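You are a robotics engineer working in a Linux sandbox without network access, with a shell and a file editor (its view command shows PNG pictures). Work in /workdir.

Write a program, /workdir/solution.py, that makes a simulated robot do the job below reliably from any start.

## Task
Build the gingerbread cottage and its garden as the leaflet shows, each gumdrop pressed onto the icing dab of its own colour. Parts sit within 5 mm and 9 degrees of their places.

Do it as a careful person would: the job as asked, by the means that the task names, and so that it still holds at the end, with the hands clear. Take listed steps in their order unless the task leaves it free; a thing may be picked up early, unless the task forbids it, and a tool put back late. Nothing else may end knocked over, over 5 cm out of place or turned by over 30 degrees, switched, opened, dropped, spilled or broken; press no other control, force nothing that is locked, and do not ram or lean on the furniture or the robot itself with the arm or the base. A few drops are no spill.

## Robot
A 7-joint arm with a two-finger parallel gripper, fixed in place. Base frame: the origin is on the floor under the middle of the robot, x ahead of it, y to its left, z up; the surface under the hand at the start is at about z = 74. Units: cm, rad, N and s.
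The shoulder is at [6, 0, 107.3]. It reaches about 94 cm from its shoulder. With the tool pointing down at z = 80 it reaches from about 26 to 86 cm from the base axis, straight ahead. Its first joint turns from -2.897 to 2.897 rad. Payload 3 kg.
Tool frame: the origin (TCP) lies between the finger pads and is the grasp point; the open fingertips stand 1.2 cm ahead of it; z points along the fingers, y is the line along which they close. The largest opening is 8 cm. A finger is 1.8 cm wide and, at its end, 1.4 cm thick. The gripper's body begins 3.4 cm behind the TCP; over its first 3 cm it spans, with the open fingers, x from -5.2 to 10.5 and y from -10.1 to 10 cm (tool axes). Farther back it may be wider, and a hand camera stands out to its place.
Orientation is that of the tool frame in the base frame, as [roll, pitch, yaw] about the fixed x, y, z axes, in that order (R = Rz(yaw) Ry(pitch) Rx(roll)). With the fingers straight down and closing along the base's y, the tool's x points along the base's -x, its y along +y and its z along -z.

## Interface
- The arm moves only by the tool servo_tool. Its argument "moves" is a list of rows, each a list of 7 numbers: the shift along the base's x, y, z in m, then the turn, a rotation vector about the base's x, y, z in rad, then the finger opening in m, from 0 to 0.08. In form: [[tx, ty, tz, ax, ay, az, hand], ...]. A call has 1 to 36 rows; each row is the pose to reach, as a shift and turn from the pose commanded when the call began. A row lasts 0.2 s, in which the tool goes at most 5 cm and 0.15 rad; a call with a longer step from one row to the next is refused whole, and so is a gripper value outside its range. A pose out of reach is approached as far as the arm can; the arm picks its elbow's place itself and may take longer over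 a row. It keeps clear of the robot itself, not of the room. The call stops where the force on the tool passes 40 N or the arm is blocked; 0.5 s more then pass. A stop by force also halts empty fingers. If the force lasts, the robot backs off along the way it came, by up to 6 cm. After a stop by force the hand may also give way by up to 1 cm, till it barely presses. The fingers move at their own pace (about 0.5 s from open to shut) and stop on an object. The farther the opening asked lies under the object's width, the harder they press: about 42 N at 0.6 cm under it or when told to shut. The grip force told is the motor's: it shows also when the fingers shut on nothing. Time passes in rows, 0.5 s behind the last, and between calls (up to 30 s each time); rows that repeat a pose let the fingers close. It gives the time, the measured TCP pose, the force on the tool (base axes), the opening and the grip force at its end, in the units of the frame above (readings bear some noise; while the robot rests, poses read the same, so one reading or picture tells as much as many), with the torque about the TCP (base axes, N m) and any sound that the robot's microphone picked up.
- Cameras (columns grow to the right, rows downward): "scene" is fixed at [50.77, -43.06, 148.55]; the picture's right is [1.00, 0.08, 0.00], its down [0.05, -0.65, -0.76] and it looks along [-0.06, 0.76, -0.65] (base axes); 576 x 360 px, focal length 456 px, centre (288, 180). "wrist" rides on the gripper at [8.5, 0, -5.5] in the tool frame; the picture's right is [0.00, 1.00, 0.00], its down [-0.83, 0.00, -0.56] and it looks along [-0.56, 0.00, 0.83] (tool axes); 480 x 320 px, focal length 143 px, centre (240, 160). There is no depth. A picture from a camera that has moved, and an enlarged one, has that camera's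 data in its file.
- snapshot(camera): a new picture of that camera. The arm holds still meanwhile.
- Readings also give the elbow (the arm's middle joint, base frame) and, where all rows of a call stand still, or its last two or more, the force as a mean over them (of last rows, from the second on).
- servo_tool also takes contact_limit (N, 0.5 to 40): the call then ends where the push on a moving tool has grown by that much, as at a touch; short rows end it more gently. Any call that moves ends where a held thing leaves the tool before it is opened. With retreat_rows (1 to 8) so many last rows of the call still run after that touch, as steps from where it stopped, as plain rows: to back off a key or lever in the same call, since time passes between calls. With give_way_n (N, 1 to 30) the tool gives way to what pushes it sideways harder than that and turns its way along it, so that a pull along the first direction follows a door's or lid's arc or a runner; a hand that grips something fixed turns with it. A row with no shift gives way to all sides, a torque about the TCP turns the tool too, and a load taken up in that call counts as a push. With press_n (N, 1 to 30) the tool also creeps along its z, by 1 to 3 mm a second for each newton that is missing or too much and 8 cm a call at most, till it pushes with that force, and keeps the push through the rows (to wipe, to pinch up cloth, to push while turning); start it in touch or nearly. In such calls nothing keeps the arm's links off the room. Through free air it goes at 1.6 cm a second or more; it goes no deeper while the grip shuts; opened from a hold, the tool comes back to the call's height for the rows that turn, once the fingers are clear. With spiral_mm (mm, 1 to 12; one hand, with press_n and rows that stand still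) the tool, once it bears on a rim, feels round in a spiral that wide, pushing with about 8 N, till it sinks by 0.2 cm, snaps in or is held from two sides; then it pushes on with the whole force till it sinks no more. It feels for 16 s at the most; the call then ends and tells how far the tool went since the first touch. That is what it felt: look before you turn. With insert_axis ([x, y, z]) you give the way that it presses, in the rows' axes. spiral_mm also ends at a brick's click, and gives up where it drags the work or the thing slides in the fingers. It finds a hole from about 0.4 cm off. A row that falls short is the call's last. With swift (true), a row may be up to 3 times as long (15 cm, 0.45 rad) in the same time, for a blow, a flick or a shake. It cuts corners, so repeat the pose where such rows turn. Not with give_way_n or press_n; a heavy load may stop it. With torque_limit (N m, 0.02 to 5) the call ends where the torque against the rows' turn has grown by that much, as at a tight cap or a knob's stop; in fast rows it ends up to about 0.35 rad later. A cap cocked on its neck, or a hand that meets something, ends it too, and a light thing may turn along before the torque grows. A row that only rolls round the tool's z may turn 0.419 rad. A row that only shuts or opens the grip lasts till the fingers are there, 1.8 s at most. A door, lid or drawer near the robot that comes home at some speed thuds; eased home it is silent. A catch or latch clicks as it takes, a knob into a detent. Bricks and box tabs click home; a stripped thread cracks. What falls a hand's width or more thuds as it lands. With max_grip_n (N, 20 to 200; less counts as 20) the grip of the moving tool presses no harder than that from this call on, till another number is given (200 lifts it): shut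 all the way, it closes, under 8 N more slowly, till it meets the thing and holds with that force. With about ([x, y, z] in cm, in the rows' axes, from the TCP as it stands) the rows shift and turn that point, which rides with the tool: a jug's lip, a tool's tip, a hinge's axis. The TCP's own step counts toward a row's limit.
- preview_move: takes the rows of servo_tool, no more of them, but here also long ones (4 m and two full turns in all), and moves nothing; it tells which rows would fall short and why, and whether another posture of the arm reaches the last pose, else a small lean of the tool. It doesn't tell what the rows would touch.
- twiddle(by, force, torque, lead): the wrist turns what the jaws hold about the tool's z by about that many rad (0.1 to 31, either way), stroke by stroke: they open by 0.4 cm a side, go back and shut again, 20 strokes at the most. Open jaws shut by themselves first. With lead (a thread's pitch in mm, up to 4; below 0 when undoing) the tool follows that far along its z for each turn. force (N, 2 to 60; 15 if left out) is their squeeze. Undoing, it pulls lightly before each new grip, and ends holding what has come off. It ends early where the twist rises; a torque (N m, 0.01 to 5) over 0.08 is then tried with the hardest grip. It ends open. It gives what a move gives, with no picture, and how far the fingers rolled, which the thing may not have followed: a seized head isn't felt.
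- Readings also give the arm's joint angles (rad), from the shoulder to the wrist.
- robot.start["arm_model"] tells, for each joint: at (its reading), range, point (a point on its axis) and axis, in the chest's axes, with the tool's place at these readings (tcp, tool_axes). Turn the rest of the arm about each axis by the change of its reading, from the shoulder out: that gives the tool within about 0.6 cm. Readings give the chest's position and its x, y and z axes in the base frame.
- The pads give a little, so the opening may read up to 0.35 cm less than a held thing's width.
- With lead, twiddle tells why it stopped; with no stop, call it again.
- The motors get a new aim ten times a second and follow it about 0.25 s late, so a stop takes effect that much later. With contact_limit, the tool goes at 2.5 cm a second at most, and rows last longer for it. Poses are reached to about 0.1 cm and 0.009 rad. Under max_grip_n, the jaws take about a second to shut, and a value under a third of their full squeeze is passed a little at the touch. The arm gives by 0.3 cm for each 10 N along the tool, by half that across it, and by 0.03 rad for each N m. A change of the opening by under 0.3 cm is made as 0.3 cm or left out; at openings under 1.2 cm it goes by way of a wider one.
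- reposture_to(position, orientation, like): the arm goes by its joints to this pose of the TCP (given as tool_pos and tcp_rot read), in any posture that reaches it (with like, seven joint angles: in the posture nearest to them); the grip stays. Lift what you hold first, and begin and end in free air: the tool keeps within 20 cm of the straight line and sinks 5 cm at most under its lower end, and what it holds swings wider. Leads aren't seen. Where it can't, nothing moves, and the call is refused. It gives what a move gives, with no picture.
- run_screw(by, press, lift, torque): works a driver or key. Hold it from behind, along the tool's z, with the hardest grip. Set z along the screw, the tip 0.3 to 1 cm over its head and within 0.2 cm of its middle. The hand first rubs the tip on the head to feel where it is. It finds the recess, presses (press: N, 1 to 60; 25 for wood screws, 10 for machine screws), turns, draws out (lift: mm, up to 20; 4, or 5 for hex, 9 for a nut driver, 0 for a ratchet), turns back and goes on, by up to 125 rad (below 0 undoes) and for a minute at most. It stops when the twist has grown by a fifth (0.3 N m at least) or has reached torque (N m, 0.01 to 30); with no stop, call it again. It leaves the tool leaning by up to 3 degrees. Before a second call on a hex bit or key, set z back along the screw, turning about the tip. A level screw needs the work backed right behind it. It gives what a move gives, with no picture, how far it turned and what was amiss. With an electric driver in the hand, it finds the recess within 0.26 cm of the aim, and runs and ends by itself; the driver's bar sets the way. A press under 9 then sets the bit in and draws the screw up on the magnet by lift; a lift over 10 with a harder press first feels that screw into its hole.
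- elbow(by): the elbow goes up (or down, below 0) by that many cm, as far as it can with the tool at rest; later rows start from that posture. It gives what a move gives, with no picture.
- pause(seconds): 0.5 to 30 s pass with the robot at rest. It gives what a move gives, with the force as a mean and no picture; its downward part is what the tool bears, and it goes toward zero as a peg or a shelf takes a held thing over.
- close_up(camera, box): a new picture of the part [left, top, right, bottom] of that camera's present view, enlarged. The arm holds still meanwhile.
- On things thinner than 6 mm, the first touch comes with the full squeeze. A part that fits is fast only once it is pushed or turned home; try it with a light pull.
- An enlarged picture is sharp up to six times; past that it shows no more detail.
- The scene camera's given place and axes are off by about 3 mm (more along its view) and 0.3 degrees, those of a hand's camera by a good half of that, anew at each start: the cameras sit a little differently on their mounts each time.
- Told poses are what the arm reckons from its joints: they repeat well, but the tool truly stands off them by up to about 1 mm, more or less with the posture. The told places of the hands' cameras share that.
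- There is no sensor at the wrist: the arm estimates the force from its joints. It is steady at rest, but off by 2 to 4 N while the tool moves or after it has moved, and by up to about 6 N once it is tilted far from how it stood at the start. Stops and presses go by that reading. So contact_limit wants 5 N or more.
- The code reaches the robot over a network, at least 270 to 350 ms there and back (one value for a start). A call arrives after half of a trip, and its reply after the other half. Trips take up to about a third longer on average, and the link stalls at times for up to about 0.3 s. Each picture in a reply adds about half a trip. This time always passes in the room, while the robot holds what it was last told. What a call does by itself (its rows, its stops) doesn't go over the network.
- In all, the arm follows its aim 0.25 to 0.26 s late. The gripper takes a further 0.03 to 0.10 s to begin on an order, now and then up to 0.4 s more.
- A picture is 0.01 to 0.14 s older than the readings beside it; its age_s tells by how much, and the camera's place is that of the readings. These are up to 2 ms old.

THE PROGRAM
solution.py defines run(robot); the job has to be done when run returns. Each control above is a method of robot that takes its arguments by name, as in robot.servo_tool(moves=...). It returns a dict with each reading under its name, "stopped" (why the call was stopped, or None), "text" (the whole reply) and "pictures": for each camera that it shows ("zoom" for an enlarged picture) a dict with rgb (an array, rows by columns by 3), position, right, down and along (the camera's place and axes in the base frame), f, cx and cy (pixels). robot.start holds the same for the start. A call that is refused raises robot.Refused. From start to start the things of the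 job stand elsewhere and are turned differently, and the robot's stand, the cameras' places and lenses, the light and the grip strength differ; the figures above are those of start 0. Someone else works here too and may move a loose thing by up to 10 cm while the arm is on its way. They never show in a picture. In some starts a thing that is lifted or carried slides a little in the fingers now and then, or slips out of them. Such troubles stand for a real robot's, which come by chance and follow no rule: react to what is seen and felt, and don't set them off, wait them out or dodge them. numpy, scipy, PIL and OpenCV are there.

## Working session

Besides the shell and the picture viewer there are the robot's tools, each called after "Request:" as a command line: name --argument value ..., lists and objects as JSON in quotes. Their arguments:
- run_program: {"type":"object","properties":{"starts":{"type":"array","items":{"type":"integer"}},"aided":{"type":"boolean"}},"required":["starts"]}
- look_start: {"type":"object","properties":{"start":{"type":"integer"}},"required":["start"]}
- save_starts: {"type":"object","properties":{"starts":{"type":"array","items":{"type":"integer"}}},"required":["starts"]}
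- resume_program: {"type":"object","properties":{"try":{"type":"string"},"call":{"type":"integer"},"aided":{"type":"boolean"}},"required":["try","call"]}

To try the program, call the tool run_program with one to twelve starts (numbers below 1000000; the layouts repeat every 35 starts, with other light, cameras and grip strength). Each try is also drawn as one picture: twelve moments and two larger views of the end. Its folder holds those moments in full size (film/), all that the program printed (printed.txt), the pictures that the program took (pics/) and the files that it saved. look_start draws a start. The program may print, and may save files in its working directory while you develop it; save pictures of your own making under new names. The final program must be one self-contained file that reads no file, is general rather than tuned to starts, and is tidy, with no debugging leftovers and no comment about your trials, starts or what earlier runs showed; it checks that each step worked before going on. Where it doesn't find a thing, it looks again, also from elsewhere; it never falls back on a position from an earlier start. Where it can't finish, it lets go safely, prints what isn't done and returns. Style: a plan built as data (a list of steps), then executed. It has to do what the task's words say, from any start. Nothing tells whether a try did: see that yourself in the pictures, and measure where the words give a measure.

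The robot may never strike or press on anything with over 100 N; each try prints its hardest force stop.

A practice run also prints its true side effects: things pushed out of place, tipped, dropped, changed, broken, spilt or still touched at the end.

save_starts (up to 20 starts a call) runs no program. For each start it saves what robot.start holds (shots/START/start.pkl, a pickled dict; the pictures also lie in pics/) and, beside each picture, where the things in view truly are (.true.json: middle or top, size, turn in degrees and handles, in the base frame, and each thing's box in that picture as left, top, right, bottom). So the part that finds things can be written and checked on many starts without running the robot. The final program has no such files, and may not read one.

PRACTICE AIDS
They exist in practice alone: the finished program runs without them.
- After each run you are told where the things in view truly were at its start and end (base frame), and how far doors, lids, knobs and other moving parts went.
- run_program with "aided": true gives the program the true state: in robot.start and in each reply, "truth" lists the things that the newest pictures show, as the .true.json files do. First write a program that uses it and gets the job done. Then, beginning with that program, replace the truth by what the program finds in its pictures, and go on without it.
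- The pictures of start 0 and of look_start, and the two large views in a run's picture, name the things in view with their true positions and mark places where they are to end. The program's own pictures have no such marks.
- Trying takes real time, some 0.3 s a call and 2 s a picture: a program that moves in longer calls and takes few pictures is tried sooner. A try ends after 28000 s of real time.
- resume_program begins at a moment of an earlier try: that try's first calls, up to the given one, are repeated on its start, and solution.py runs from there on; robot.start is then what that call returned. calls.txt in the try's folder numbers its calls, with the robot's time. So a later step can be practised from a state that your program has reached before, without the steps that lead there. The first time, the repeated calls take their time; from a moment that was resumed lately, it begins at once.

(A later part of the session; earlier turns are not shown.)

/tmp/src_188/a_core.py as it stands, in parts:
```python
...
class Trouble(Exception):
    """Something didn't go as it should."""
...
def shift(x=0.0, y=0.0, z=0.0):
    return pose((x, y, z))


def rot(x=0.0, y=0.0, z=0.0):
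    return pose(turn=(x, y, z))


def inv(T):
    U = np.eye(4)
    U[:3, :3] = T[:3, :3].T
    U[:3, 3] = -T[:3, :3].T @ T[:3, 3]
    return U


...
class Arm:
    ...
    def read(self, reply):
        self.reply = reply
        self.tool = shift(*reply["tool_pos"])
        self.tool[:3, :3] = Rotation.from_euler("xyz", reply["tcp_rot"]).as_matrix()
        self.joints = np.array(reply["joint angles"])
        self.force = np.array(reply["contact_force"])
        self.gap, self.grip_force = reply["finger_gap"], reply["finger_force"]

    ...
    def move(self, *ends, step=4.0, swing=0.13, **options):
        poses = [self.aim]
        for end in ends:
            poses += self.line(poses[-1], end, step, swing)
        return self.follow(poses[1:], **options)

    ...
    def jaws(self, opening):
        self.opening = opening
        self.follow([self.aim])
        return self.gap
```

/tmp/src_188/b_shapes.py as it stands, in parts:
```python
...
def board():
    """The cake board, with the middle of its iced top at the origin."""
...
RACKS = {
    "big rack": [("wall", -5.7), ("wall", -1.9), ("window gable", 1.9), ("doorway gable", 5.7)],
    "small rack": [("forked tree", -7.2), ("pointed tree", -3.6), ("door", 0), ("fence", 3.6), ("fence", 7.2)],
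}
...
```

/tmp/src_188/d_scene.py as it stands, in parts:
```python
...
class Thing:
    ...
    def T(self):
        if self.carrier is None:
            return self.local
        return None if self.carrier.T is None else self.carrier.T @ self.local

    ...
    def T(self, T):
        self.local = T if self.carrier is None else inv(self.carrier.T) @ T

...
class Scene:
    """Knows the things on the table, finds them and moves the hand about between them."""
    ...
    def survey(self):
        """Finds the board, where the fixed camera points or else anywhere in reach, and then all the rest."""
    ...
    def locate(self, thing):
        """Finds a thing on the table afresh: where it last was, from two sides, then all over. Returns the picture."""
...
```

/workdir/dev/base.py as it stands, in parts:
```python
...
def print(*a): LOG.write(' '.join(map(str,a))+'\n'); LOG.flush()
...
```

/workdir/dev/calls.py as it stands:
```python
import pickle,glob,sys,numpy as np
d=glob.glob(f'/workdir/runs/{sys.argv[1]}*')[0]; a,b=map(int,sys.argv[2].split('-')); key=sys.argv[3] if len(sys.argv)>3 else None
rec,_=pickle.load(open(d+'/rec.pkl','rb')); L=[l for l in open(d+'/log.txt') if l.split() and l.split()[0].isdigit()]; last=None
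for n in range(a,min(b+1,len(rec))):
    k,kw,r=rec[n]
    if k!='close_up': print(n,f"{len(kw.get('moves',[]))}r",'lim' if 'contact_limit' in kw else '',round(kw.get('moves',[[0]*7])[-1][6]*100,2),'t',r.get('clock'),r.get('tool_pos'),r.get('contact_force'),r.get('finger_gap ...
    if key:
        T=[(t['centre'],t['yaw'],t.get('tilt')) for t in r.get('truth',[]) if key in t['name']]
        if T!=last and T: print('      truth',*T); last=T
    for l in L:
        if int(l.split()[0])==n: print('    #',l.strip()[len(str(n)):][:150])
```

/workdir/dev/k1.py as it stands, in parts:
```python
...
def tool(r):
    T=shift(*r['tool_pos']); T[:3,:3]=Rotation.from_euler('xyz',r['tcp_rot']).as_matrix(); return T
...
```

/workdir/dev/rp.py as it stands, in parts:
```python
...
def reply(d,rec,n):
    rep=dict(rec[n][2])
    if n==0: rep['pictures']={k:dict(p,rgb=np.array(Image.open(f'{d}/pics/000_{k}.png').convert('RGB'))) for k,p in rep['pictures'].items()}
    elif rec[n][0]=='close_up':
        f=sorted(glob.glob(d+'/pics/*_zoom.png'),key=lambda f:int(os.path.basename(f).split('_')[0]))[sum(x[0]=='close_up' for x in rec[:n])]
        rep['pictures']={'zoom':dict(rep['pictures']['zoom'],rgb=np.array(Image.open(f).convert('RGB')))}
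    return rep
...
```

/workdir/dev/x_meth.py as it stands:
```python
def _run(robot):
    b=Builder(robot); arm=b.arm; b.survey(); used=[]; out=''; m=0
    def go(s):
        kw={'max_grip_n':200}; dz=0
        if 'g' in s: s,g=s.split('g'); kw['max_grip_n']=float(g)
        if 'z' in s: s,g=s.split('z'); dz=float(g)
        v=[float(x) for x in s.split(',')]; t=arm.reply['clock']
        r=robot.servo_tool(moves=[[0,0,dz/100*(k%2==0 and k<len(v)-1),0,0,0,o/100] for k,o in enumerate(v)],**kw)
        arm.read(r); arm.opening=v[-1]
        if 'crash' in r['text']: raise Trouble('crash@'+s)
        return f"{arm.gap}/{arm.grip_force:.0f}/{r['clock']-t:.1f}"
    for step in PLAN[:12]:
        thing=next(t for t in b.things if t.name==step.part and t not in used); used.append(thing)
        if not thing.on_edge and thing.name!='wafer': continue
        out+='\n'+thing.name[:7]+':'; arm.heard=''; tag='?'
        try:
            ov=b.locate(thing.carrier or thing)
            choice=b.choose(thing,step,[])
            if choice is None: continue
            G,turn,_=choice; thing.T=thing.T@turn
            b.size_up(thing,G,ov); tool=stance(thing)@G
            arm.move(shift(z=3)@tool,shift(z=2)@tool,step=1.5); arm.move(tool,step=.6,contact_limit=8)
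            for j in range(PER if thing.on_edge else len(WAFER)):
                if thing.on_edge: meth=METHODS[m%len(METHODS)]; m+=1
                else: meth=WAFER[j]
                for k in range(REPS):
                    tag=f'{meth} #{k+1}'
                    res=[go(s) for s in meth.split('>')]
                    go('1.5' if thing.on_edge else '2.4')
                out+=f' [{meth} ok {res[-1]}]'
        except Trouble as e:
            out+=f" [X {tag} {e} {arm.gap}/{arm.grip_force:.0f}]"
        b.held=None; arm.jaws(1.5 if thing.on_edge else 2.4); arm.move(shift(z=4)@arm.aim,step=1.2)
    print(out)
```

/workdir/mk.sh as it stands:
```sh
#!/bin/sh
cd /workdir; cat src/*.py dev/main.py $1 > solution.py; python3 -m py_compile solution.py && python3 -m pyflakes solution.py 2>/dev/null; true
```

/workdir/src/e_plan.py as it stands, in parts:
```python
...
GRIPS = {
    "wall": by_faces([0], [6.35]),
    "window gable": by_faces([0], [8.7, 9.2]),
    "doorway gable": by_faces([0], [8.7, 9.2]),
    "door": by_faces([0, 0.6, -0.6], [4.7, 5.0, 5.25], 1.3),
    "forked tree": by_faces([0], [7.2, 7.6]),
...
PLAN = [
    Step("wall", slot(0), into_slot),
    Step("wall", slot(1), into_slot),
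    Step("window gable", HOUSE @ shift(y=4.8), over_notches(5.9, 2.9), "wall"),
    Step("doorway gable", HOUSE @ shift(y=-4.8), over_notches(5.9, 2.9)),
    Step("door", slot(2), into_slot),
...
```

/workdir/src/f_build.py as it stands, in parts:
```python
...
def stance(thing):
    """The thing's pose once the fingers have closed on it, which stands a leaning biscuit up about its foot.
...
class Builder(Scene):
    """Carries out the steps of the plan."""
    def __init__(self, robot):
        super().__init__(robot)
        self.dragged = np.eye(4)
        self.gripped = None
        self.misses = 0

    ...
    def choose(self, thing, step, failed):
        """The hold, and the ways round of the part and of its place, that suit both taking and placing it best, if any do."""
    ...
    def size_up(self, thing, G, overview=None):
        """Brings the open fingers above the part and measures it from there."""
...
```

```bash
cd /workdir; python3 dev/calls.py 190_start208 249-253 pointed | cut -c1-140; python3 dev/calls.py 190_start211 414-418 fence | cut -c1-140
cat > solution.py <<'E'
import numpy as np
def run(robot):
    t=[robot.start['clock']]
    def go(s):
        kw={'max_grip_n':200}; dz=0
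        if 'g' in s: s,g=s.split('g'); kw['max_grip_n']=float(g)
        if 'z' in s: s,g=s.split('z'); dz=float(g)
        v=[float(x) for x in s.split(',')]
        r=robot.servo_tool(moves=[[0,0,dz/100*(k%2==0 and k<len(v)-1),0,0,0,o/100] for k,o in enumerate(v)],**kw)
        dt=r['clock']-t[0]; t[0]=r['clock']
        return r['finger_gap'],r['finger_force'],dt
    for proc in ['.69>.49','.69>.42','.69>.39','.69>.36','.69>.32','.69>.29','.69>.27','.69>.25','.69>.2','.69>.39,.39z.1','.69>.29,.29z.1','.69>.49,.49z.1','.69>.39g20','.69>.29g20','.69>.15g20','.69>0g20','.69>0','.8>.45','.8>.49,.49z.1','.49']:
        o=proc.ljust(16); ts=[]; gs=[]
        for k in range(4):
            go('0'); go('1.5'); res=[go(s) for s in proc.split('>')]; ts.append(res[-1][2]); gs.append(f'{res[0][0]}>{res[-1][0]}'+(f'/{res[-1][1]:.0f}' if res[-1][1]>.5 else ''))
        print(o,' '.join(gs),f't {min(ts):.2f} {np.mean(ts):.2f}')
E
```

```text
      truth ([60.1, 27.7, 79.1], 49.0, 0)
    #  refit pointed tree 0.955 [0.002 0.082 -0.001] [0.008 0.0 -0.016]
250 2r  1.5 t 511.3 [60.12, 27.66, 85.3] [-0.2, -1.1, -0.4] 1.52 0.1
251 5r lim 1.5 t 513.2 [60.12, 27.68, 83.27] [-0.3, -0.7, 0.2] 1.52 0.0
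252 1r  0.49 t 514.5 [60.12, 27.68, 83.28] [-0.2, -0.6, 0.3] 0.74 18.2
      truth ([-289.9, -2298.1, -5995.7], 52.0, 0)
    #  SOUND heard: crash
    #  wedged 0.74 18.2
253 10r  0.49 t 517.4 [60.1, 27.68, 83.33] [1.0, 0.6, 0.9] 0.74 17.5
    #  gripped 0.74 17.5
      truth ([63.1, 28.2, 76.9], 47.0, 0) ([65.6, 25.6, 76.9], 48.0, 0)
    #  refit fence 1.0 [0.032 -0.024 -0.005] [-0.002 -0.001 -0.008]
415 2r  1.5 t 920.4 [66.27, 26.09, 79.98] [-0.7, -1.2, -0.1] 1.5 0.1
416 5r lim 1.5 t 922.2 [66.3, 26.12, 77.96] [0.6, -0.9, -0.3] 1.5 0.1
417 1r  0.49 t 923.8 [66.3, 26.12, 77.97] [0.5, -0.9, -0.3] 0.68 24.7
      truth ([63.1, 28.2, 76.9], 47.0, 0) ([-137.4, -2167.3, -5997.9], 46.0, 1)
    #  SOUND heard: crash
    #  wedged 0.68 24.7
418 6r  0.49 t 925.9 [66.31, 26.15, 77.97] [0.5, -1.0, -0.4] 0.68 24.5
    #  gripped 0.68 24.5
```

Request:
run_program --starts '[192]' --aided true

```text
start 192: the program ran to its end; ended at 403 s after 316 calls; force stops 0; side effects: none; picture: runs/192_start192/film.png
truly, at the start (base frame, cm): iced cake board middle [48.1, 44.4, 75.1], turned -43.0 degrees; gingerbread side wall middle [33.3, 65.2, 78.2], turned 21.0 degrees; doorway gable middle [30.6, 72.2, 79.7], turned 21.0 degrees; gingerbread roof panel middle [22.6, 52.9, 75.0], turned 57.0 degrees; gingerbread fence middle [66.3, 35.5, 76.9], turned 45.0 degrees; gingerbread side wall middle [34.7, 61.6, 78.2], turned 21.0 degrees; window gable middle [32.0, 68.7, 79.7], turned 21.0 degrees; gingerbread roof panel middle [9.2, 71.0, 75.0], turned -91.0 degrees; gingerbread fence middle [68.9, 33.0, 76.9], turned 45.0 degrees; forked tree half middle [76.5, 25.3, 78.8], turned 45.0 degrees; pointed tree half middle [74.0, 27.9, 79.1], turned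 45.0 degrees; red gingerbread door middle [71.4, 30.4, 77.3], turned 45.0 degrees; wafer roll middle [75.9, 9.5, 74.7], turned -79.0 degrees; red gumdrop middle [43.4, 24.7, 75.0], turned -80.0 degrees; yellow gumdrop middle [68.8, 47.1, 75.0], turned -6.0 degrees; green gumdrop middle [56.7, 9.2, 75.0], turned -125.0 degrees
truly, at the end (base frame, cm): iced cake board middle [48.1, 44.4, 75.1], turned -43.0 degrees; gingerbread side wall middle [33.3, 65.2, 78.2], turned 21.0 degrees; doorway gable middle [30.6, 72.2, 79.7], turned 21.0 degrees; gingerbread roof panel middle [22.6, 52.9, 75.0], turned 57.0 degrees; gingerbread fence middle [66.3, 35.5, 76.9], turned 45.0 degrees; gingerbread side wall middle [34.7, 61.6, 78.2], turned 21.0 degrees; window gable middle [32.0, 68.7, 79.7], turned 21.0 degrees; gingerbread roof panel middle [9.2, 71.0, 75.0], turned -91.0 degrees; gingerbread fence middle [68.9, 33.0, 76.9], turned 45.0 degrees; forked tree half middle [76.5, 25.3, 78.8], turned 45.0 degrees; pointed tree half middle [74.0, 27.9, 79.1], turned 45.0 degrees; red gingerbread door middle [71.4, 30.4, 77.3], turned 45.0 degrees; wafer roll middle [75.9, 9.5, 74.7], turned -79.0 degrees; red gumdrop middle [43.4, 24.7, 75.0], turned -80.0 degrees; yellow gumdrop middle [68.8, 47.1, 75.0], turned -6.0 degrees; green gumdrop middle [56.7, 9.2, 75.0], turned -125.0 degrees
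.69>.49          0.59>0.59 0.59>0.59 0.59>0.59 0.59>0.59 t 1.00 1.00
.69>.42          0.59>0.59 0.59>0.59 0.59>0.59 0.59>0.59 t 1.00 1.00
.69>.39          0.59>0.36 0.59>0.4 0.59>0.4 0.59>0.4 t 1.50 1.52
.69>.36          0.59>0.4 0.59>0.4 0.59>0.4 0.59>0.4 t 1.20 1.35
.69>.32          0.59>0.4 0.59>0.4 0.59>0.4 0.59>0.4 t 1.30 1.47
.69>.29          0.59>0.2 0.59>0.2 0.59>0.2 0.59>0.2 t 1.50 1.70
.69>.27          0.59>0.2 0.59>1.09 0.59>0.2 0.59>0.2 t 1.60 1.70
.69>.25          0.59>0.17 0.59>0.2 0.59>0.26 0.59>0.2 t 1.50 1.50
.69>.2           0.59>0.2 0.59>0.2 0.59>0.2 0.59>0.17 t 1.60 1.90
.69>.39,.39z.1   0.59>0.4 0.59>0.36 0.59>0.4 0.59>0.4 t 1.40 1.55
.69>.29,.29z.1   0.59>0.2 0.59>0.2 0.59>0.3 0.59>0.2 t 1.70 1.98
.69>.49,.49z.1   0.59>0.59 0.59>0.59 0.59>0.59 0.59>0.59 t 1.20 1.20
.69>.39g20       0.59>0.4 0.59>0.4 0.59>0.4 0.59>0.4 t 1.20 1.45
.69>.29g20       0.59>1.09 0.59>0.59 0.59>0.56 0.59>0.36 t 1.50 1.78
.69>.15g20       0.59>0.0/8 0.59>0.0/8 0.59>0.0/8 0.59>0.0/8 t 1.00 1.15
.69>0g20         0.59>0.0/8 0.59>0.0/8 0.59>0.0/8 0.59>0.0/8 t 1.20 1.30
.69>0            0.59>0.0/32 0.59>0.0/32 0.59>0.0/32 0.59>0.0/33 t 1.20 1.20
.8>.45           0.79>0.4 0.79>0.36 0.79>0.4 0.79>0.49 t 1.20 1.42
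.8>.49,.49z.1    0.79>0.49 0.79>0.4 0.79>0.4 0.79>0.4 t 1.20 1.37
.49              0.4>0.4 0.4>0.4 0.4>0.4 0.4>0.4 t 1.10 1.23
```

```bash
cd /workdir; python3 - <<'E'
s=open('dev/x_meth.py').read()
s=s.replace("out=''; m=0","out=''; m=int(abs(b.board.T[0,3])*7)%len(METHODS)")
s=s.replace("    for step in PLAN[:12]:","    b.locate(b.things[2]); b.locate=lambda t,L=b.locate: None if t.name=='big rack' else L(t)\n    for step in PLAN[:12]:")
s=s.replace("""out+=f' [{meth} ok {res[-1]}]'""","""out+=f' [{meth} ok {res[-1].rsplit("/",1)[0]}]'""")
s=s.replace("""out+=f" [X {tag} {e} {arm.gap}/{arm.grip_force:.0f}]\"""","""out+=f" [X {tag} {'' if 'crash' in str(e) else e}{arm.gap}/{arm.grip_force:.0f}]\"""")
open('dev/x_meth.py','w').write(s)
E
cat > /tmp/x.py <<'E'
REPS=6; PER=4
METHODS=['1.2>.49','1.3>.49','1.8>.49','1.1>.49','2.0>.49','1.2>.49','2.2>.49']
WAFER=['1.5>1.2','1.45>1.15','1.6>1.25']
E
./mk.sh "dev/x_meth.py /tmp/x.py"
```

```text
(no output)
```

Request:
run_program --starts '[192,201,208]' --aided true

```text
start 192: the program ran to its end; ended at 586 s after 392 calls; force stops 0; side effects: gb gable0 broken; gb wall1 broken; gb fence1 broken; gb tree1 broken; gb door broken; gb ridge broken; picture: runs/193_start192/film.png
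truly, at the start (base frame, cm): iced cake board middle [48.1, 44.4, 75.1], turned -43.0 degrees; gingerbread side wall middle [33.3, 65.2, 78.2], turned 21.0 degrees; doorway gable middle [30.6, 72.2, 79.7], turned 21.0 degrees; gingerbread roof panel middle [22.6, 52.9, 75.0], turned 57.0 degrees; gingerbread fence middle [66.3, 35.5, 76.9], turned 45.0 degrees; gingerbread side wall middle [34.7, 61.6, 78.2], turned 21.0 degrees; window gable middle [32.0, 68.7, 79.7], turned 21.0 degrees; gingerbread roof panel middle [9.2, 71.0, 75.0], turned -91.0 degrees; gingerbread fence middle [68.9, 33.0, 76.9], turned 45.0 degrees; forked tree half middle [76.5, 25.3, 78.8], turned 45.0 degrees; pointed tree half middle [74.0, 27.9, 79.1], turned 45.0 degrees; red gingerbread door middle [71.4, 30.4, 77.3], turned 45.0 degrees; wafer roll middle [75.9, 9.5, 74.7], turned -79.0 degrees; red gumdrop middle [43.4, 24.7, 75.0], turned -80.0 degrees; yellow gumdrop middle [68.8, 47.1, 75.0], turned -6.0 degrees; green gumdrop middle [56.7, 9.2, 75.0], turned -125.0 degrees
truly, at the end (base frame, cm): iced cake board middle [48.1, 44.4, 75.1], turned -43.0 degrees; gingerbread side wall middle [33.3, 65.2, 78.2], turned 21.0 degrees; doorway gable middle [290.2, -1732.4, -5995.1], turned 22.0 degrees; gingerbread roof panel middle [22.6, 52.9, 75.0], turned 57.0 degrees; gingerbread fence middle [66.3, 35.6, 76.9], turned 45.0 degrees; gingerbread side wall middle [78.2, -1944.5, -5996.6], turned 21.0 degrees; window gable middle [32.0, 68.7, 79.7], turned 21.0 degrees; gingerbread roof panel middle [9.2, 71.0, 75.0], turned -91.0 degrees; gingerbread fence middle [68.8, 33.0, 76.9], turned 45.0 degrees; forked tree half middle [76.4, 25.4, 78.8], turned 45.0 degrees;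 pointed tree half middle [73.9, 28.0, 79.1], turned 44.0 degrees; red gingerbread door middle [-346.0, -2368.9, -5997.5], turned 45.0 degrees; wafer roll middle [75.9, 9.4, 74.7], turned -79.0 degrees; yellow gumdrop middle [68.8, 47.1, 75.0], turned -6.0 degrees; green gumdrop middle [56.7, 9.2, 75.0], turned -125.0 degrees; purple gumdrop middle [73.6, 38.4, 75.0], turned -65.0 degrees

wall: [X 1.8>.49 #2 0.4/0]
wall: [1.1>.49 ok 0.59/8] [2.0>.49 ok 0.59/9] [1.2>.49 ok 0.59/9] [2.2>.49 ok 0.59/8]
window : [X ? the window gable has been moved1.49/0]
doorway: [1.2>.49 ok 0.59/9] [1.3>.49 ok 0.59/8] [X 1.8>.49 #1 0.73/36]
door: [X 1.1>.49 #2 0.66/42]
wafer: [X 1.5>1.2 #2 1.32/9]
forked : [2.0>.49 ok 0.59/9] [1.2>.49 ok 0.59/8] [2.2>.49 ok 0.59/8] [1.2>.49 ok 0.59/8]
pointed: [X 1.3>.49 #2 0.59/5]
fence: [X 1.8>.49 #2 0.59/8]
fence: [1.1>.49 ok 0.59/8] [2.0>.49 ok 0.59/9] [1.2>.49 ok 0.59/9] [2.2>.49 ok 0.59/8]

start 201: the program ran to its end; ended at 778 s after 526 calls; force stops 0; side effects: gb wall0 broken; gb gable0 broken; gb fence1 broken; gb tree1 broken; gb door broken; picture: runs/193_start201/film.png
truly, at the start (base frame, cm): iced cake board middle [46.8, 31.6, 75.1], turned 46.0 degrees; gingerbread side wall middle [33.9, 53.1, 78.2], turned 54.0 degrees; doorway gable middle [27.7, 57.5, 79.7], turned 54.0 degrees; gingerbread roof panel middle [20.4, 40.4, 75.0], turned 82.0 degrees; gingerbread fence middle [64.0, 24.8, 76.9], turned 46.0 degrees; gingerbread side wall middle [37.0, 50.9, 78.2], turned 54.0 degrees; window gable middle [30.8, 55.3, 79.7], turned 54.0 degrees; gingerbread roof panel middle [19.3, 66.7, 75.0], turned 9.0 degrees; gingerbread fence middle [66.6, 22.3, 76.9], turned 46.0 degrees; forked tree half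 middle [74.4, 14.8, 78.8], turned 46.0 degrees; pointed tree half middle [71.8, 17.3, 79.1], turned 46.0 degrees; red gingerbread door middle [69.2, 19.8, 77.3], turned 46.0 degrees; wafer roll middle [52.7, 2.3, 74.7], turned 110.0 degrees; red gumdrop middle [63.8, 12.9, 75.5], turned 71.0 degrees; yellow gumdrop middle [59.7, 15.9, 75.5], turned 91.0 degrees; green gumdrop middle [78.9, 9.2, 75.0], turned 172.0 degrees
truly, at the end (base frame, cm): iced cake board middle [46.8, 31.6, 75.1], turned 46.0 degrees; gingerbread side wall middle [361.0, -1675.8, -5996.6], turned 54.0 degrees; doorway gable middle [290.2, -1746.5, -5995.1], turned 55.0 degrees; gingerbread roof panel middle [20.4, 40.4, 75.0], turned 82.0 degrees; gingerbread fence middle [64.0, 24.8, 76.9], turned 46.0 degrees; gingerbread side wall middle [37.0, 50.9, 78.2], turned 55.0 degrees; window gable middle [31.1, 55.1, 79.7], turned 55.0 degrees; gingerbread roof panel middle [19.3, 66.7, 75.0], turned 9.0 degrees; gingerbread fence middle [66.6, 22.3, 76.9], turned 46.0 degrees; forked tree half middle [74.4, 14.8, 78.8], turned 46.0 degrees; pointed tree half middle [71.8, 17.3, 79.1], turned 47.0 degrees; red gingerbread door middle [-346.0, -2383.0, -5997.5], turned 46.0 degrees; wafer roll middle [52.7, 2.3, 74.7], turned 110.0 degrees; red gumdrop middle [63.8, 12.9, 75.5], turned 71.0 degrees; yellow gumdrop middle [59.7, 15.9, 75.5], turned 91.0 degrees; green gumdrop middle [78.9, 9.2, 75.0], turned 172.0 degrees

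wall: [1.2>.49 ok 0.6/8] [2.2>.49 ok 0.6/8] [1.2>.49 ok 0.6/8] [1.3>.49 ok 0.6/8]
wall: [X 1.8>.49 #2 0.39/0]
window : [1.1>.49 ok 0.6/8] [2.0>.49 ok 0.6/8] [1.2>.49 ok 0.6/8] [2.2>.49 ok 0.6/8]
doorway: [1.2>.49 ok 0.6/8] [1.3>.49 ok 0.6/8] [X 1.8>.49 #2 0.63/40]
door: [X 1.1>.49 #2 0.75/23]
wafer: [1.5>1.2 ok 1.32/8] [1.45>1.15 ok 1.35/8] [1.6>1.25 ok 1.35/4]
forked : [2.0>.49 ok 0.6/8] [1.2>.49 ok 0.6/8] [2.2>.49 ok 0.6/8] [1.2>.49 ok 0.6/9]
pointed: [X 1.3>.49 #2 0.6/5]
fence: [X 1.8>.49 #3 0.6/9]
fence: [1.1>.49 ok 0.6/8] [2.0>.49 ok 0.6/8] [1.2>.49 ok 0.6/8] [2.2>.49 ok 0.6/8]

start 208: the program ran to its end; ended at 799 s after 554 calls; force stops 0; side effects: gb wall0 broken; gb fence0 broken; gb tree1 broken; gb door broken; picture: runs/193_start208/film.png
truly, at the start (base frame, cm): iced cake board middle [33.3, 48.0, 75.1], turned -45.0 degrees; gingerbread side wall middle [18.3, 72.5, 78.2], turned 35.0 degrees; doorway gable middle [14.0, 78.7, 79.7], turned 35.0 degrees; gingerbread roof panel middle [7.5, 59.2, 75.0], turned -180.0 degrees; gingerbread fence middle [52.2, 34.9, 76.9], turned 47.0 degrees; gingerbread side wall middle [20.5, 69.4, 78.2], turned 35.0 degrees; window gable middle [16.1, 75.6, 79.7], turned 35.0 degrees; gingerbread roof panel middle [-4.3, 71.4, 75.0], turned 53.0 degrees; gingerbread fence middle [54.8, 32.5, 76.9], turned 47.0 degrees; forked tree half middle [62.6, 25.0, 78.8], turned 47.0 degrees; pointed tree half middle [60.0, 27.5, 79.1], turned 47.0 degrees; red gingerbread door middle [57.4, 30.0, 77.3], turned 47.0 degrees; wafer roll middle [74.2, 27.8, 74.7], turned -107.0 degrees; red gumdrop middle [72.2, 19.0, 75.0], turned -156.0 degrees; yellow gumdrop middle [33.5, 19.5, 75.0],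 turned 76.0 degrees; green gumdrop middle [40.6, 29.8, 75.0], turned 139.0 degrees
truly, at the end (base frame, cm): iced cake board middle [33.3, 48.0, 75.1], turned -45.0 degrees; gingerbread side wall middle [346.5, -1661.7, -5996.6], turned 35.0 degrees; doorway gable middle [13.9, 78.7, 79.7], turned 33.0 degrees; gingerbread roof panel middle [7.5, 59.2, 75.0], turned -180.0 degrees; gingerbread fence middle [52.2, 34.9, 76.9], turned 47.0 degrees; gingerbread side wall middle [19.9, 69.0, 78.2], turned 32.0 degrees; window gable middle [16.0, 75.5, 79.7], turned 32.0 degrees; gingerbread roof panel middle [-4.3, 71.4, 75.0], turned 53.0 degrees; gingerbread fence middle [54.8, 32.5, 76.9], turned 47.0 degrees; forked tree half middle [62.6, 25.0, 78.8], turned 46.0 degrees; pointed tree half middle [-289.9, -2298.1, -5995.7], turned 47.0 degrees; red gingerbread door middle [-360.6, -2368.8, -5997.5], turned 46.0 degrees; wafer roll middle [74.2, 27.7, 74.7], turned -107.0 degrees; red gumdrop middle [72.2, 19.0, 75.0], turned -156.0 degrees; yellow gumdrop middle [33.5, 19.5, 75.0], turned 76.0 degrees; green gumdrop middle [40.6, 29.8, 75.0], turned 139.0 degrees

wall: [1.3>.49 ok 0.59/8] [1.8>.49 ok 0.59/7] [1.1>.49 ok 0.59/8] [2.0>.49 ok 0.59/8]
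wall: [X 1.2>.49 #2 0.41/0]
window : [2.2>.49 ok 0.59/8] [1.2>.49 ok 0.59/8] [1.3>.49 ok 0.59/8] [1.8>.49 ok 0.59/8]
doorway: [1.1>.49 ok 0.59/8] [2.0>.49 ok 0.59/8] [1.2>.49 ok 0.59/8] [2.2>.49 ok 0.63/7]
door: [X 1.2>.49 #2 0.7/20]
wafer: [1.5>1.2 ok 1.33/10] [1.45>1.15 ok 1.29/11] [1.6>1.25 ok 1.33/5]
forked : [1.3>.49 ok 0.59/8] [1.8>.49 ok 0.59/8] [1.1>.49 ok 0.59/8] [2.0>.49 ok 0.59/7]
pointed: [X 1.2>.49 #2 0.7/20]
fence: [2.2>.49 ok 0.59/8] [1.2>.49 ok 0.59/8] [1.3>.49 ok 0.59/8] [1.8>.49 ok 0.59/7]
fence: [X 1.1>.49 #4 0.59/7]
```

```bash
cd /workdir; python3 - <<'E'
s=open('dev/x_meth.py').read()
s=s.replace("m=int(abs(b.board.T[0,3])*7)%len(METHODS)","m=0")
s=s.replace("    b.locate(b.things[2]); b.locate=lambda t,L=b.locate: None if t.name=='big rack' else L(t)\n    for step in PLAN[:12]:","    for step in [PLAN[4],PLAN[9],PLAN[7]]:\n        m=0")
s=s.replace("tool=stance(thing)@G\n","""tool=stance(thing)@G
            if thing.name=='door':
                side=np.sign((inv(thing.T)@b.things[8].T)[1,3]); tool=stance(thing)@rot(x=.07*side)@G
""")
s=s.replace("""out+=f' [{meth} ok {res[-1].rsplit("/",1)[0]}]'""","""out+=f' {meth.split(">")[0]}'+('' if thing.on_edge else f'({res[0][:4]} {res[-1].rsplit("/",1)[0]})')""")
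s=s.replace("go('1.5' if thing.on_edge else '2.4')","go(meth.split('>')[0] if thing.on_edge else '2.4')").replace("res=[go(s) for s in meth.split('>')]","res=[go(s) for s in meth.split('>')[(k>0 and thing.on_edge):]]")
open('dev/x_meth2.py','w').write(s)
E
cat > /tmp/x.py <<'E'
REPS=3; PER=9
METHODS=['2.0>.49','2.1>.49','2.2>.49','1.9>.49','2.3>.49','2.4>.49','1.2>.49','1.5>.49','1.8>.49']
WAFER=['1.42>1.12','1.35>1.05','2.9>1.25','2.8>1.25','3.0>1.25','1.6>1.25','2.4>1.25','2.4>1.2']
E
./mk.sh "dev/x_meth2.py /tmp/x.py"; python3 -c "
import solution as s
print([t.name for t in s.Scene.__init__.__globals__['RACKS'].get('x',[])], [p for r in s.RACKS.values() for p in r])"; rm -f log.txt
```

```text
[] [('wall', -5.7), ('wall', -1.9), ('window gable', 1.9), ('doorway gable', 5.7), ('forked tree', -7.2), ('pointed tree', -3.6), ('door', 0), ('fence', 3.6), ('fence', 7.2)]
```

Request:
run_program --starts '[192,208,211,165]' --aided true

```text
start 192: the program ran to its end; ended at 132 s after 68 calls; force stops 0; side effects: gb tree1 broken; gb door broken; gb ridge broken; picture: runs/194_start192/film.png
truly, at the start (base frame, cm): iced cake board middle [48.1, 44.4, 75.1], turned -43.0 degrees; gingerbread side wall middle [33.3, 65.2, 78.2], turned 21.0 degrees; doorway gable middle [30.6, 72.2, 79.7], turned 21.0 degrees; gingerbread roof panel middle [22.6, 52.9, 75.0], turned 57.0 degrees; gingerbread fence middle [66.3, 35.5, 76.9], turned 45.0 degrees; gingerbread side wall middle [34.7, 61.6, 78.2], turned 21.0 degrees; window gable middle [32.0, 68.7, 79.7], turned 21.0 degrees; gingerbread roof panel middle [9.2, 71.0, 75.0], turned -91.0 degrees; gingerbread fence middle [68.9, 33.0, 76.9], turned 45.0 degrees; forked tree half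 middle [76.5, 25.3, 78.8], turned 45.0 degrees; pointed tree half middle [74.0, 27.9, 79.1], turned 45.0 degrees; red gingerbread door middle [71.4, 30.4, 77.3], turned 45.0 degrees; wafer roll middle [75.9, 9.5, 74.7], turned -79.0 degrees; red gumdrop middle [43.4, 24.7, 75.0], turned -80.0 degrees; yellow gumdrop middle [68.8, 47.1, 75.0], turned -6.0 degrees; green gumdrop middle [56.7, 9.2, 75.0], turned -125.0 degrees
truly, at the end (base frame, cm): iced cake board middle [48.1, 44.4, 75.1], turned -43.0 degrees; gingerbread side wall middle [33.3, 65.2, 78.2], turned 21.0 degrees; doorway gable middle [30.6, 72.2, 79.7], turned 21.0 degrees; gingerbread roof panel middle [22.6, 52.9, 75.0], turned 57.0 degrees; gingerbread fence middle [66.3, 35.5, 76.9], turned 45.0 degrees; gingerbread side wall middle [34.7, 61.6, 78.2], turned 21.0 degrees; window gable middle [32.0, 68.7, 79.7], turned 21.0 degrees; gingerbread roof panel middle [9.2, 71.0, 75.0], turned -91.0 degrees; gingerbread fence middle [68.9, 33.0, 76.9], turned 45.0 degrees; forked tree half middle [76.5, 25.3, 78.8], turned 45.0 degrees; pointed tree half middle [-275.3, -2298.2, -5995.7], turned 46.0 degrees; red gingerbread door middle [-346.2, -2368.7, -5997.5], turned 45.0 degrees; wafer roll middle [-416.7, -2439.6, -6000.0], turned -78.0 degrees; red gumdrop middle [43.4, 24.7, 75.0], turned -80.0 degrees; yellow gumdrop middle [68.8, 47.1, 75.0], turned -6.0 degrees; green gumdrop middle [56.7, 9.2, 75.0], turned -125.0 degrees

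door: [X 2.0>.49 #2 0.73/23]
pointed: [X 2.0>.49 #2 0.73/36]
wafer: 1.42(1.42 1.32/12) [X 1.35>1.05 #2 0.86/0]

start 208: the program ran to its end; ended at 143 s after 80 calls; force stops 0; side effects: gb tree1 broken; gb door broken; gb ridge broken; picture: runs/194_start208/film.png
truly, at the start (base frame, cm): iced cake board middle [33.3, 48.0, 75.1], turned -45.0 degrees; gingerbread side wall middle [18.3, 72.5, 78.2], turned 35.0 degrees; doorway gable middle [14.0, 78.7, 79.7], turned 35.0 degrees; gingerbread roof panel middle [7.5, 59.2, 75.0], turned -180.0 degrees; gingerbread fence middle [52.2, 34.9, 76.9], turned 47.0 degrees; gingerbread side wall middle [20.5, 69.4, 78.2], turned 35.0 degrees; window gable middle [16.1, 75.6, 79.7], turned 35.0 degrees; gingerbread roof panel middle [-4.3, 71.4, 75.0], turned 53.0 degrees; gingerbread fence middle [54.8, 32.5, 76.9], turned 47.0 degrees; forked tree half middle [62.6, 25.0, 78.8], turned 47.0 degrees; pointed tree half middle [60.0, 27.5, 79.1], turned 47.0 degrees; red gingerbread door middle [57.4, 30.0, 77.3], turned 47.0 degrees; wafer roll middle [74.2, 27.8, 74.7], turned -107.0 degrees; red gumdrop middle [72.2, 19.0, 75.0], turned -156.0 degrees; yellow gumdrop middle [33.5, 19.5, 75.0], turned 76.0 degrees; green gumdrop middle [40.6, 29.8, 75.0], turned 139.0 degrees
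truly, at the end (base frame, cm): iced cake board middle [33.3, 48.0, 75.1], turned -45.0 degrees; gingerbread side wall middle [18.3, 72.5, 78.2], turned 35.0 degrees; doorway gable middle [14.0, 78.7, 79.7], turned 35.0 degrees; gingerbread roof panel middle [7.5, 59.2, 75.0], turned -180.0 degrees; gingerbread fence middle [52.2, 34.9, 76.9], turned 47.0 degrees; gingerbread side wall middle [20.5, 69.4, 78.2], turned 35.0 degrees; window gable middle [16.1, 75.6, 79.7], turned 35.0 degrees; gingerbread roof panel middle [-4.3, 71.4, 75.0], turned 53.0 degrees; gingerbread fence middle [54.8, 32.5, 76.9], turned 47.0 degrees; forked tree half middle [62.6, 25.0, 78.8], turned 47.0 degrees; pointed tree half middle [-289.9, -2298.1, -5995.7], turned 46.0 degrees; red gingerbread door middle [-360.8, -2368.7, -5997.5], turned 47.0 degrees; wafer roll middle [-431.3, -2439.5, -6000.0], turned -107.0 degrees; red gumdrop middle [72.2, 19.0, 75.0], turned -156.0 degrees; yellow gumdrop middle [33.5, 19.5, 75.0], turned 76.0 degrees; green gumdrop middle [40.6, 29.8, 75.0], turned 139.0 degrees

door: [X 2.0>.49 #2 0.67/21]
pointed: [X 2.0>.49 #2 0.74/17]
wafer: 1.42(1.41 1.29/12) 1.35(1.41 1.29/17) [X 2.9>1.25 #3 0.0/8]

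start 211: the program ran to its end; ended at 124 s after 52 calls; force stops 0; side effects: gb tree1 broken; gb door broken; picture: runs/194_start211/film.png
truly, at the start (base frame, cm): iced cake board middle [43.9, 35.8, 75.1], turned -44.0 degrees; gingerbread side wall middle [25.5, 57.0, 78.2], turned 28.0 degrees; doorway gable middle [21.9, 63.7, 79.7], turned 28.0 degrees; gingerbread roof panel middle [14.3, 45.2, 75.0], turned 66.0 degrees; gingerbread fence middle [63.3, 28.0, 76.9], turned 40.0 degrees; gingerbread side wall middle [27.3, 53.7, 78.2], turned 28.0 degrees; window gable middle [23.7, 60.3, 79.7], turned 28.0 degrees; gingerbread roof panel middle [6.8, 67.4, 75.0], turned 138.0 degrees; gingerbread fence middle [65.6, 25.3, 76.9], turned 40.0 degrees; forked tree half middle [72.6, 17.0, 78.8], turned 40.0 degrees; pointed tree half middle [70.3, 19.8, 79.1], turned 40.0 degrees; red gingerbread door middle [67.9, 22.5, 77.3], turned 40.0 degrees; wafer roll middle [87.9, 15.0, 74.7], turned 24.0 degrees; red gumdrop middle [38.1, 14.2, 75.0], turned 81.0 degrees; yellow gumdrop middle [50.2, 8.4, 75.5], turned 123.0 degrees; green gumdrop middle [67.8, 9.4, 75.0], turned 149.0 degrees
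truly, at the end (base frame, cm): iced cake board middle [43.9, 35.8, 75.1], turned -44.0 degrees; gingerbread side wall middle [25.5, 57.0, 78.2], turned 28.0 degrees; doorway gable middle [21.9, 63.7, 79.7], turned 28.0 degrees; gingerbread roof panel middle [14.3, 45.2, 75.0], turned 66.0 degrees; gingerbread fence middle [63.3, 28.0, 76.9], turned 40.0 degrees; gingerbread side wall middle [27.3, 53.7, 78.2], turned 28.0 degrees; window gable middle [23.7, 60.3, 79.7], turned 28.0 degrees; gingerbread roof panel middle [6.8, 67.4, 75.0], turned 138.0 degrees; gingerbread fence middle [65.6, 25.3, 76.9], turned 40.0 degrees; forked tree half middle [72.6, 17.0, 78.8], turned 40.0 degrees; pointed tree half middle [-278.9, -2308.8, -5995.7], turned 41.0 degrees; wafer roll middle [83.4, 12.3, 74.7], turned -109.0 degrees; green gumdrop middle [67.8, 9.4, 75.0], turned 149.0 degrees; purple gumdrop middle [29.7, 27.2, 75.0], turned -100.0 degrees; narrow slotted block middle [67.9, 22.5, 75.0], turned -50.0 degrees; leaflet middle [71.1, 46.8, 87.3], turned -55.0 degrees

door: [X 2.0>.49 #2 0.69/17]
pointed: [X 2.0>.49 #2 1.19/25]
wafer: [X ? the wafer has been moved2.38/0]

start 165: the program ran to its end; ended at 205 s after 131 calls; force stops 0; side effects: gb tree1 broken; gb door broken; picture: runs/194_start165/film.png
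truly, at the start (base frame, cm): iced cake board middle [46.6, 54.2, 75.1], turned -39.0 degrees; gingerbread side wall middle [28.7, 70.6, 78.2], turned 47.0 degrees; doorway gable middle [23.2, 75.9, 79.7], turned 47.0 degrees; gingerbread roof panel middle [15.0, 58.2, 75.0], turned 57.0 degrees; gingerbread fence middle [63.2, 41.2, 76.9], turned 58.0 degrees; gingerbread side wall middle [31.5, 68.0, 78.2], turned 47.0 degrees; window gable middle [26.0, 73.3, 79.7], turned 47.0 degrees; gingerbread roof panel middle [7.0, 73.7, 75.0], turned -53.0 degrees; gingerbread fence middle [66.3, 39.3, 76.9], turned 58.0 degrees; forked tree half middle [75.5, 33.6, 78.8], turned 58.0 degrees; pointed tree half middle [72.4, 35.5, 79.1], turned 58.0 degrees; red gingerbread door middle [69.4, 37.4, 77.3], turned 58.0 degrees; wafer roll middle [63.5, 9.3, 74.7], turned -89.0 degrees; red gumdrop middle [37.4, 34.5, 75.0], turned -15.0 degrees; yellow gumdrop middle [29.6, 37.8, 75.0], turned -78.0 degrees; green gumdrop middle [55.6, 35.0, 75.5], turned 47.0 degrees
truly, at the end (base frame, cm): iced cake board middle [46.6, 54.2, 75.1], turned -39.0 degrees; gingerbread side wall middle [28.7, 70.6, 78.2], turned 47.0 degrees; doorway gable middle [23.2, 75.9, 79.7], turned 47.0 degrees; gingerbread roof panel middle [15.0, 58.2, 75.0], turned 57.0 degrees; gingerbread fence middle [63.2, 41.2, 76.9], turned 58.0 degrees; gingerbread side wall middle [31.5, 68.0, 78.2], turned 47.0 degrees; window gable middle [26.0, 73.3, 79.7], turned 47.0 degrees; gingerbread roof panel middle [7.0, 73.7, 75.0], turned -53.0 degrees; gingerbread fence middle [66.3, 39.3, 76.9], turned 58.0 degrees; forked tree half middle [75.5, 33.6, 78.8], turned 58.0 degrees; pointed tree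 half middle [-279.3, -2294.6, -5995.7], turned 57.0 degrees; red gingerbread door middle [-350.2, -2365.2, -5997.5], turned 58.0 degrees; wafer roll middle [63.5, 9.4, 74.7], turned -89.0 degrees; red gumdrop middle [37.4, 34.5, 75.0], turned -15.0 degrees; yellow gumdrop middle [29.6, 37.8, 75.0], turned -78.0 degrees; green gumdrop middle [55.6, 35.0, 75.5], turned 47.0 degrees

door: [X 2.0>.49 #2 0.83/24]
pointed: 2.0 [X 2.1>.49 #1 0.69/26]
wafer: 1.42(1.41 1.33/7) 1.35(1.37 1.32/10) 2.9(2.86 1.36/4) 2.8(2.76 1.36/3) 3.0(2.95 1.36/2) 1.6(1.55 1.32/12) 2.4(2.35 1.32/12) 2.4(2.44 1.33/7)
```

```bash
cd /workdir; cat > dev/x_why.py <<'E'

def _run(robot):
    b=Builder(robot); arm=b.arm; b.survey(); out=''
    for step,conds in CONDS:
        step=PLAN[step]; thing=next(t for t in b.things if t.name==step.part)
        out+='\n'+thing.name[:7]+':'; arm.heard=''; tag='first'; op=GRIPS[thing.name].opening
        try:
            ov=b.locate(thing.carrier or thing)
            choice=b.choose(thing,step,[])
            if choice is None: continue
            G,turn,_=choice; thing.T=thing.T@turn
            b.size_up(thing,G,ov); tool=stance(thing)@G
            arm.move(shift(z=3)@tool,shift(z=2)@tool,step=1.5); arm.move(tool,step=.6,contact_limit=8)
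            def close():
                t=arm.reply['clock']; arm.jaws(GRIPS[thing.name].squeeze); r=f'{arm.gap}/{arm.grip_force:.0f}/{arm.reply["clock"]-t:.1f}'
                if 'crash' in arm.heard: raise Trouble(r)
                arm.jaws(op)
                if 'crash' in arm.heard: raise Trouble('on opening')
                return r+f'>{arm.gap}'
            out+=' '+close()
            for c in conds.split():
                for k in range(2):
                    tag=f'{c} #{k+1}'
                    if 'L' in c: arm.move(shift(z=.6)@tool,shift(z=3.5)@tool,step=1.2)
                    if 'H' in c: arm.jaws(0.); arm.jaws(op)
                    if 'L' in c: arm.move(shift(z=2)@tool,step=1.5); arm.move(tool,step=.6,contact_limit=8)
                    if 'P' in c: arm.read(robot.pause(seconds=10))
                    if 'crash' in arm.heard: raise Trouble('before')
                    r=close()
                out+=f' {c}:{r}'
        except Trouble as e:
            out+=f" [X {tag} {e}]"
        b.held=None; arm.jaws(op); arm.move(shift(z=4)@arm.aim,step=1.2)
    print(out)
E
echo "CONDS=[(4,'LH L P I'),(9,'P L LH I'),(8,'LH L P I'),(10,'LH L P I')]" > /tmp/x.py; ./mk.sh "dev/x_why.py /tmp/x.py"
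```

```text
(no output)
```

Request:
run_program --starts '[192,165]' --aided true

```text
start 192: the program ran to its end; ended at 250 s after 134 calls; force stops 0; side effects: gb fence1 broken; gb tree0 broken; gb door broken; picture: runs/195_start192/film.png
truly, at the start (base frame, cm): iced cake board middle [48.1, 44.4, 75.1], turned -43.0 degrees; gingerbread side wall middle [33.3, 65.2, 78.2], turned 21.0 degrees; doorway gable middle [30.6, 72.2, 79.7], turned 21.0 degrees; gingerbread roof panel middle [22.6, 52.9, 75.0], turned 57.0 degrees; gingerbread fence middle [66.3, 35.5, 76.9], turned 45.0 degrees; gingerbread side wall middle [34.7, 61.6, 78.2], turned 21.0 degrees; window gable middle [32.0, 68.7, 79.7], turned 21.0 degrees; gingerbread roof panel middle [9.2, 71.0, 75.0], turned -91.0 degrees; gingerbread fence middle [68.9, 33.0, 76.9], turned 45.0 degrees; forked tree half middle [76.5, 25.3, 78.8], turned 45.0 degrees; pointed tree half middle [74.0, 27.9, 79.1], turned 45.0 degrees; red gingerbread door middle [71.4, 30.4, 77.3], turned 45.0 degrees; wafer roll middle [75.9, 9.5, 74.7], turned -79.0 degrees; red gumdrop middle [43.4, 24.7, 75.0], turned -80.0 degrees; yellow gumdrop middle [68.8, 47.1, 75.0], turned -6.0 degrees; green gumdrop middle [56.7, 9.2, 75.0], turned -125.0 degrees
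truly, at the end (base frame, cm): iced cake board middle [48.1, 44.4, 75.1], turned -43.0 degrees; gingerbread side wall middle [33.3, 65.2, 78.2], turned 21.0 degrees; doorway gable middle [30.6, 72.2, 79.7], turned 21.0 degrees; gingerbread roof panel middle [22.6, 52.9, 75.0], turned 57.0 degrees; gingerbread fence middle [66.5, 35.5, 76.9], turned 45.0 degrees; gingerbread side wall middle [34.7, 61.6, 78.2], turned 21.0 degrees; window gable middle [32.0, 68.7, 79.7], turned 21.0 degrees; gingerbread roof panel middle [9.2, 71.0, 75.0], turned -91.0 degrees; gingerbread fence middle [-133.9, -2156.7, -5997.9], turned 45.0 degrees; forked tree half middle [-204.6, -2227.4, -5996.0], turned 46.0 degrees; pointed tree half middle [74.2, 28.0, 79.1], turned 45.0 degrees; red gingerbread door middle [-346.0, -2368.9, -5997.5], turned 45.0 degrees; wafer roll middle [75.9, 9.5, 74.7], turned -79.0 degrees; red gumdrop middle [43.4, 24.7, 75.0], turned -80.0 degrees; yellow gumdrop middle [68.8, 47.1, 75.0], turned -6.0 degrees; green gumdrop middle [56.7, 9.2, 75.0], turned -125.0 degrees

door: 0.56/7/1.2>1.25 LH:0.56/7/1.0>1.25 [X L #1 1.02/27/1.9]
pointed: 0.4/0/1.2>1.49 P:0.4/0/1.3>1.52 L:0.43/0/1.2>1.52 LH:0.4/0/1.2>1.49 I:0.59/0/1.3>1.49
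forked : 0.59/8/1.2>1.49 LH:0.59/8/1.2>1.49 [X L #1 1.22/41/1.5]
fence: [X first 0.49/5/1.2]

start 165: the program ran to its end; ended at 310 s after 169 calls; force stops 0; side effects: gb tree0 broken; gb door broken; picture: runs/195_start165/film.png
truly, at the start (base frame, cm): iced cake board middle [46.6, 54.2, 75.1], turned -39.0 degrees; gingerbread side wall middle [28.7, 70.6, 78.2], turned 47.0 degrees; doorway gable middle [23.2, 75.9, 79.7], turned 47.0 degrees; gingerbread roof panel middle [15.0, 58.2, 75.0], turned 57.0 degrees; gingerbread fence middle [63.2, 41.2, 76.9], turned 58.0 degrees; gingerbread side wall middle [31.5, 68.0, 78.2], turned 47.0 degrees; window gable middle [26.0, 73.3, 79.7], turned 47.0 degrees; gingerbread roof panel middle [7.0, 73.7, 75.0], turned -53.0 degrees; gingerbread fence middle [66.3, 39.3, 76.9], turned 58.0 degrees; forked tree half middle [75.5, 33.6, 78.8], turned 58.0 degrees; pointed tree half middle [72.4, 35.5, 79.1], turned 58.0 degrees; red gingerbread door middle [69.4, 37.4, 77.3], turned 58.0 degrees; wafer roll middle [63.5, 9.3, 74.7], turned -89.0 degrees; red gumdrop middle [37.4, 34.5, 75.0], turned -15.0 degrees; yellow gumdrop middle [29.6, 37.8, 75.0], turned -78.0 degrees; green gumdrop middle [55.6, 35.0, 75.5], turned 47.0 degrees
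truly, at the end (base frame, cm): iced cake board middle [46.6, 54.2, 75.1], turned -39.0 degrees; gingerbread side wall middle [28.7, 70.6, 78.2], turned 47.0 degrees; doorway gable middle [23.2, 75.9, 79.7], turned 47.0 degrees; gingerbread roof panel middle [15.0, 58.2, 75.0], turned 57.0 degrees; gingerbread fence middle [63.5, 41.2, 76.9], turned 59.0 degrees; gingerbread side wall middle [31.5, 68.0, 78.2], turned 47.0 degrees; window gable middle [26.0, 73.3, 79.7], turned 47.0 degrees; gingerbread roof panel middle [7.0, 73.7, 75.0], turned -53.0 degrees; gingerbread fence middle [66.7, 39.4, 76.9], turned 59.0 degrees; forked tree half middle [-208.6, -2223.9, -5996.0], turned 59.0 degrees; pointed tree half middle [73.1, 35.3, 79.1], turned 59.0 degrees; red gingerbread door middle [-350.0, -2365.3, -5997.5], turned 58.0 degrees; wafer roll middle [63.5, 9.3, 74.7], turned -89.0 degrees; red gumdrop middle [37.4, 34.5, 75.0], turned -15.0 degrees; yellow gumdrop middle [29.6, 37.8, 75.0], turned -78.0 degrees; green gumdrop middle [55.6, 35.0, 75.5], turned 47.0 degrees

door: 0.57/5/1.1>1.27 LH:0.57/4/1.1>1.27 [X L #1 0.87/23/1.6]
pointed: 0.39/0/1.2>1.48 P:0.55/0/1.2>1.55 L:0.59/0/1.2>1.48 LH:0.57/0/1.3>1.48 I:0.52/0/1.3>1.53
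forked : 0.59/5/1.2>1.48 LH:0.59/5/1.2>1.48 [X L #1 0.67/26/1.1]
fence: 0.6/5/1.2>1.5 LH:0.6/5/1.2>1.5 L:0.6/5/1.3>1.5 P:0.6/5/1.2>1.5 I:0.6/5/1.2>1.5
```

```bash
cd /workdir; python3 - <<'E'
s=open('dev/x_why.py').read()
s=s.replace("""                    if 'H' in c: arm.jaws(0.); arm.jaws(op)
""","""                    if 'H' in c: arm.jaws(0.); arm.jaws(op)
                    sg=1-2*k; at=shift(*tool[:3,3]); Y=stance(thing)[:3,1]
                    if 'Y' in c: tool=shift(*Y*sg*.22)@tool
                    if 'W' in c: tool=at@rot(z=sg*.12)@inv(at)@tool
""")
s=s.replace("""                    if 'P' in c:""","""                    if 'B' in c: arm.move(shift(*Y*(op/2-.3+.12)*sg)@tool,shift(*Y*(op/2-.3+.12)*sg)@tool,tool,tool,step=.3)
                    if 'P' in c:""")
s=s.replace("out+=f' {c}:{r}'","out+=f' {c}:{r.rsplit(\"/\",1)[0]}'")
open('dev/x_why.py','w').write(s)
E
echo "CONDS=[(8,'LHW LHY LHB P I'),(9,'LH LHY LHW P LHB I'),(4,'P LHY LHB LHW I')]" > /tmp/x.py; ./mk.sh "dev/x_why.py /tmp/x.py"
```

```text
(no output)
```

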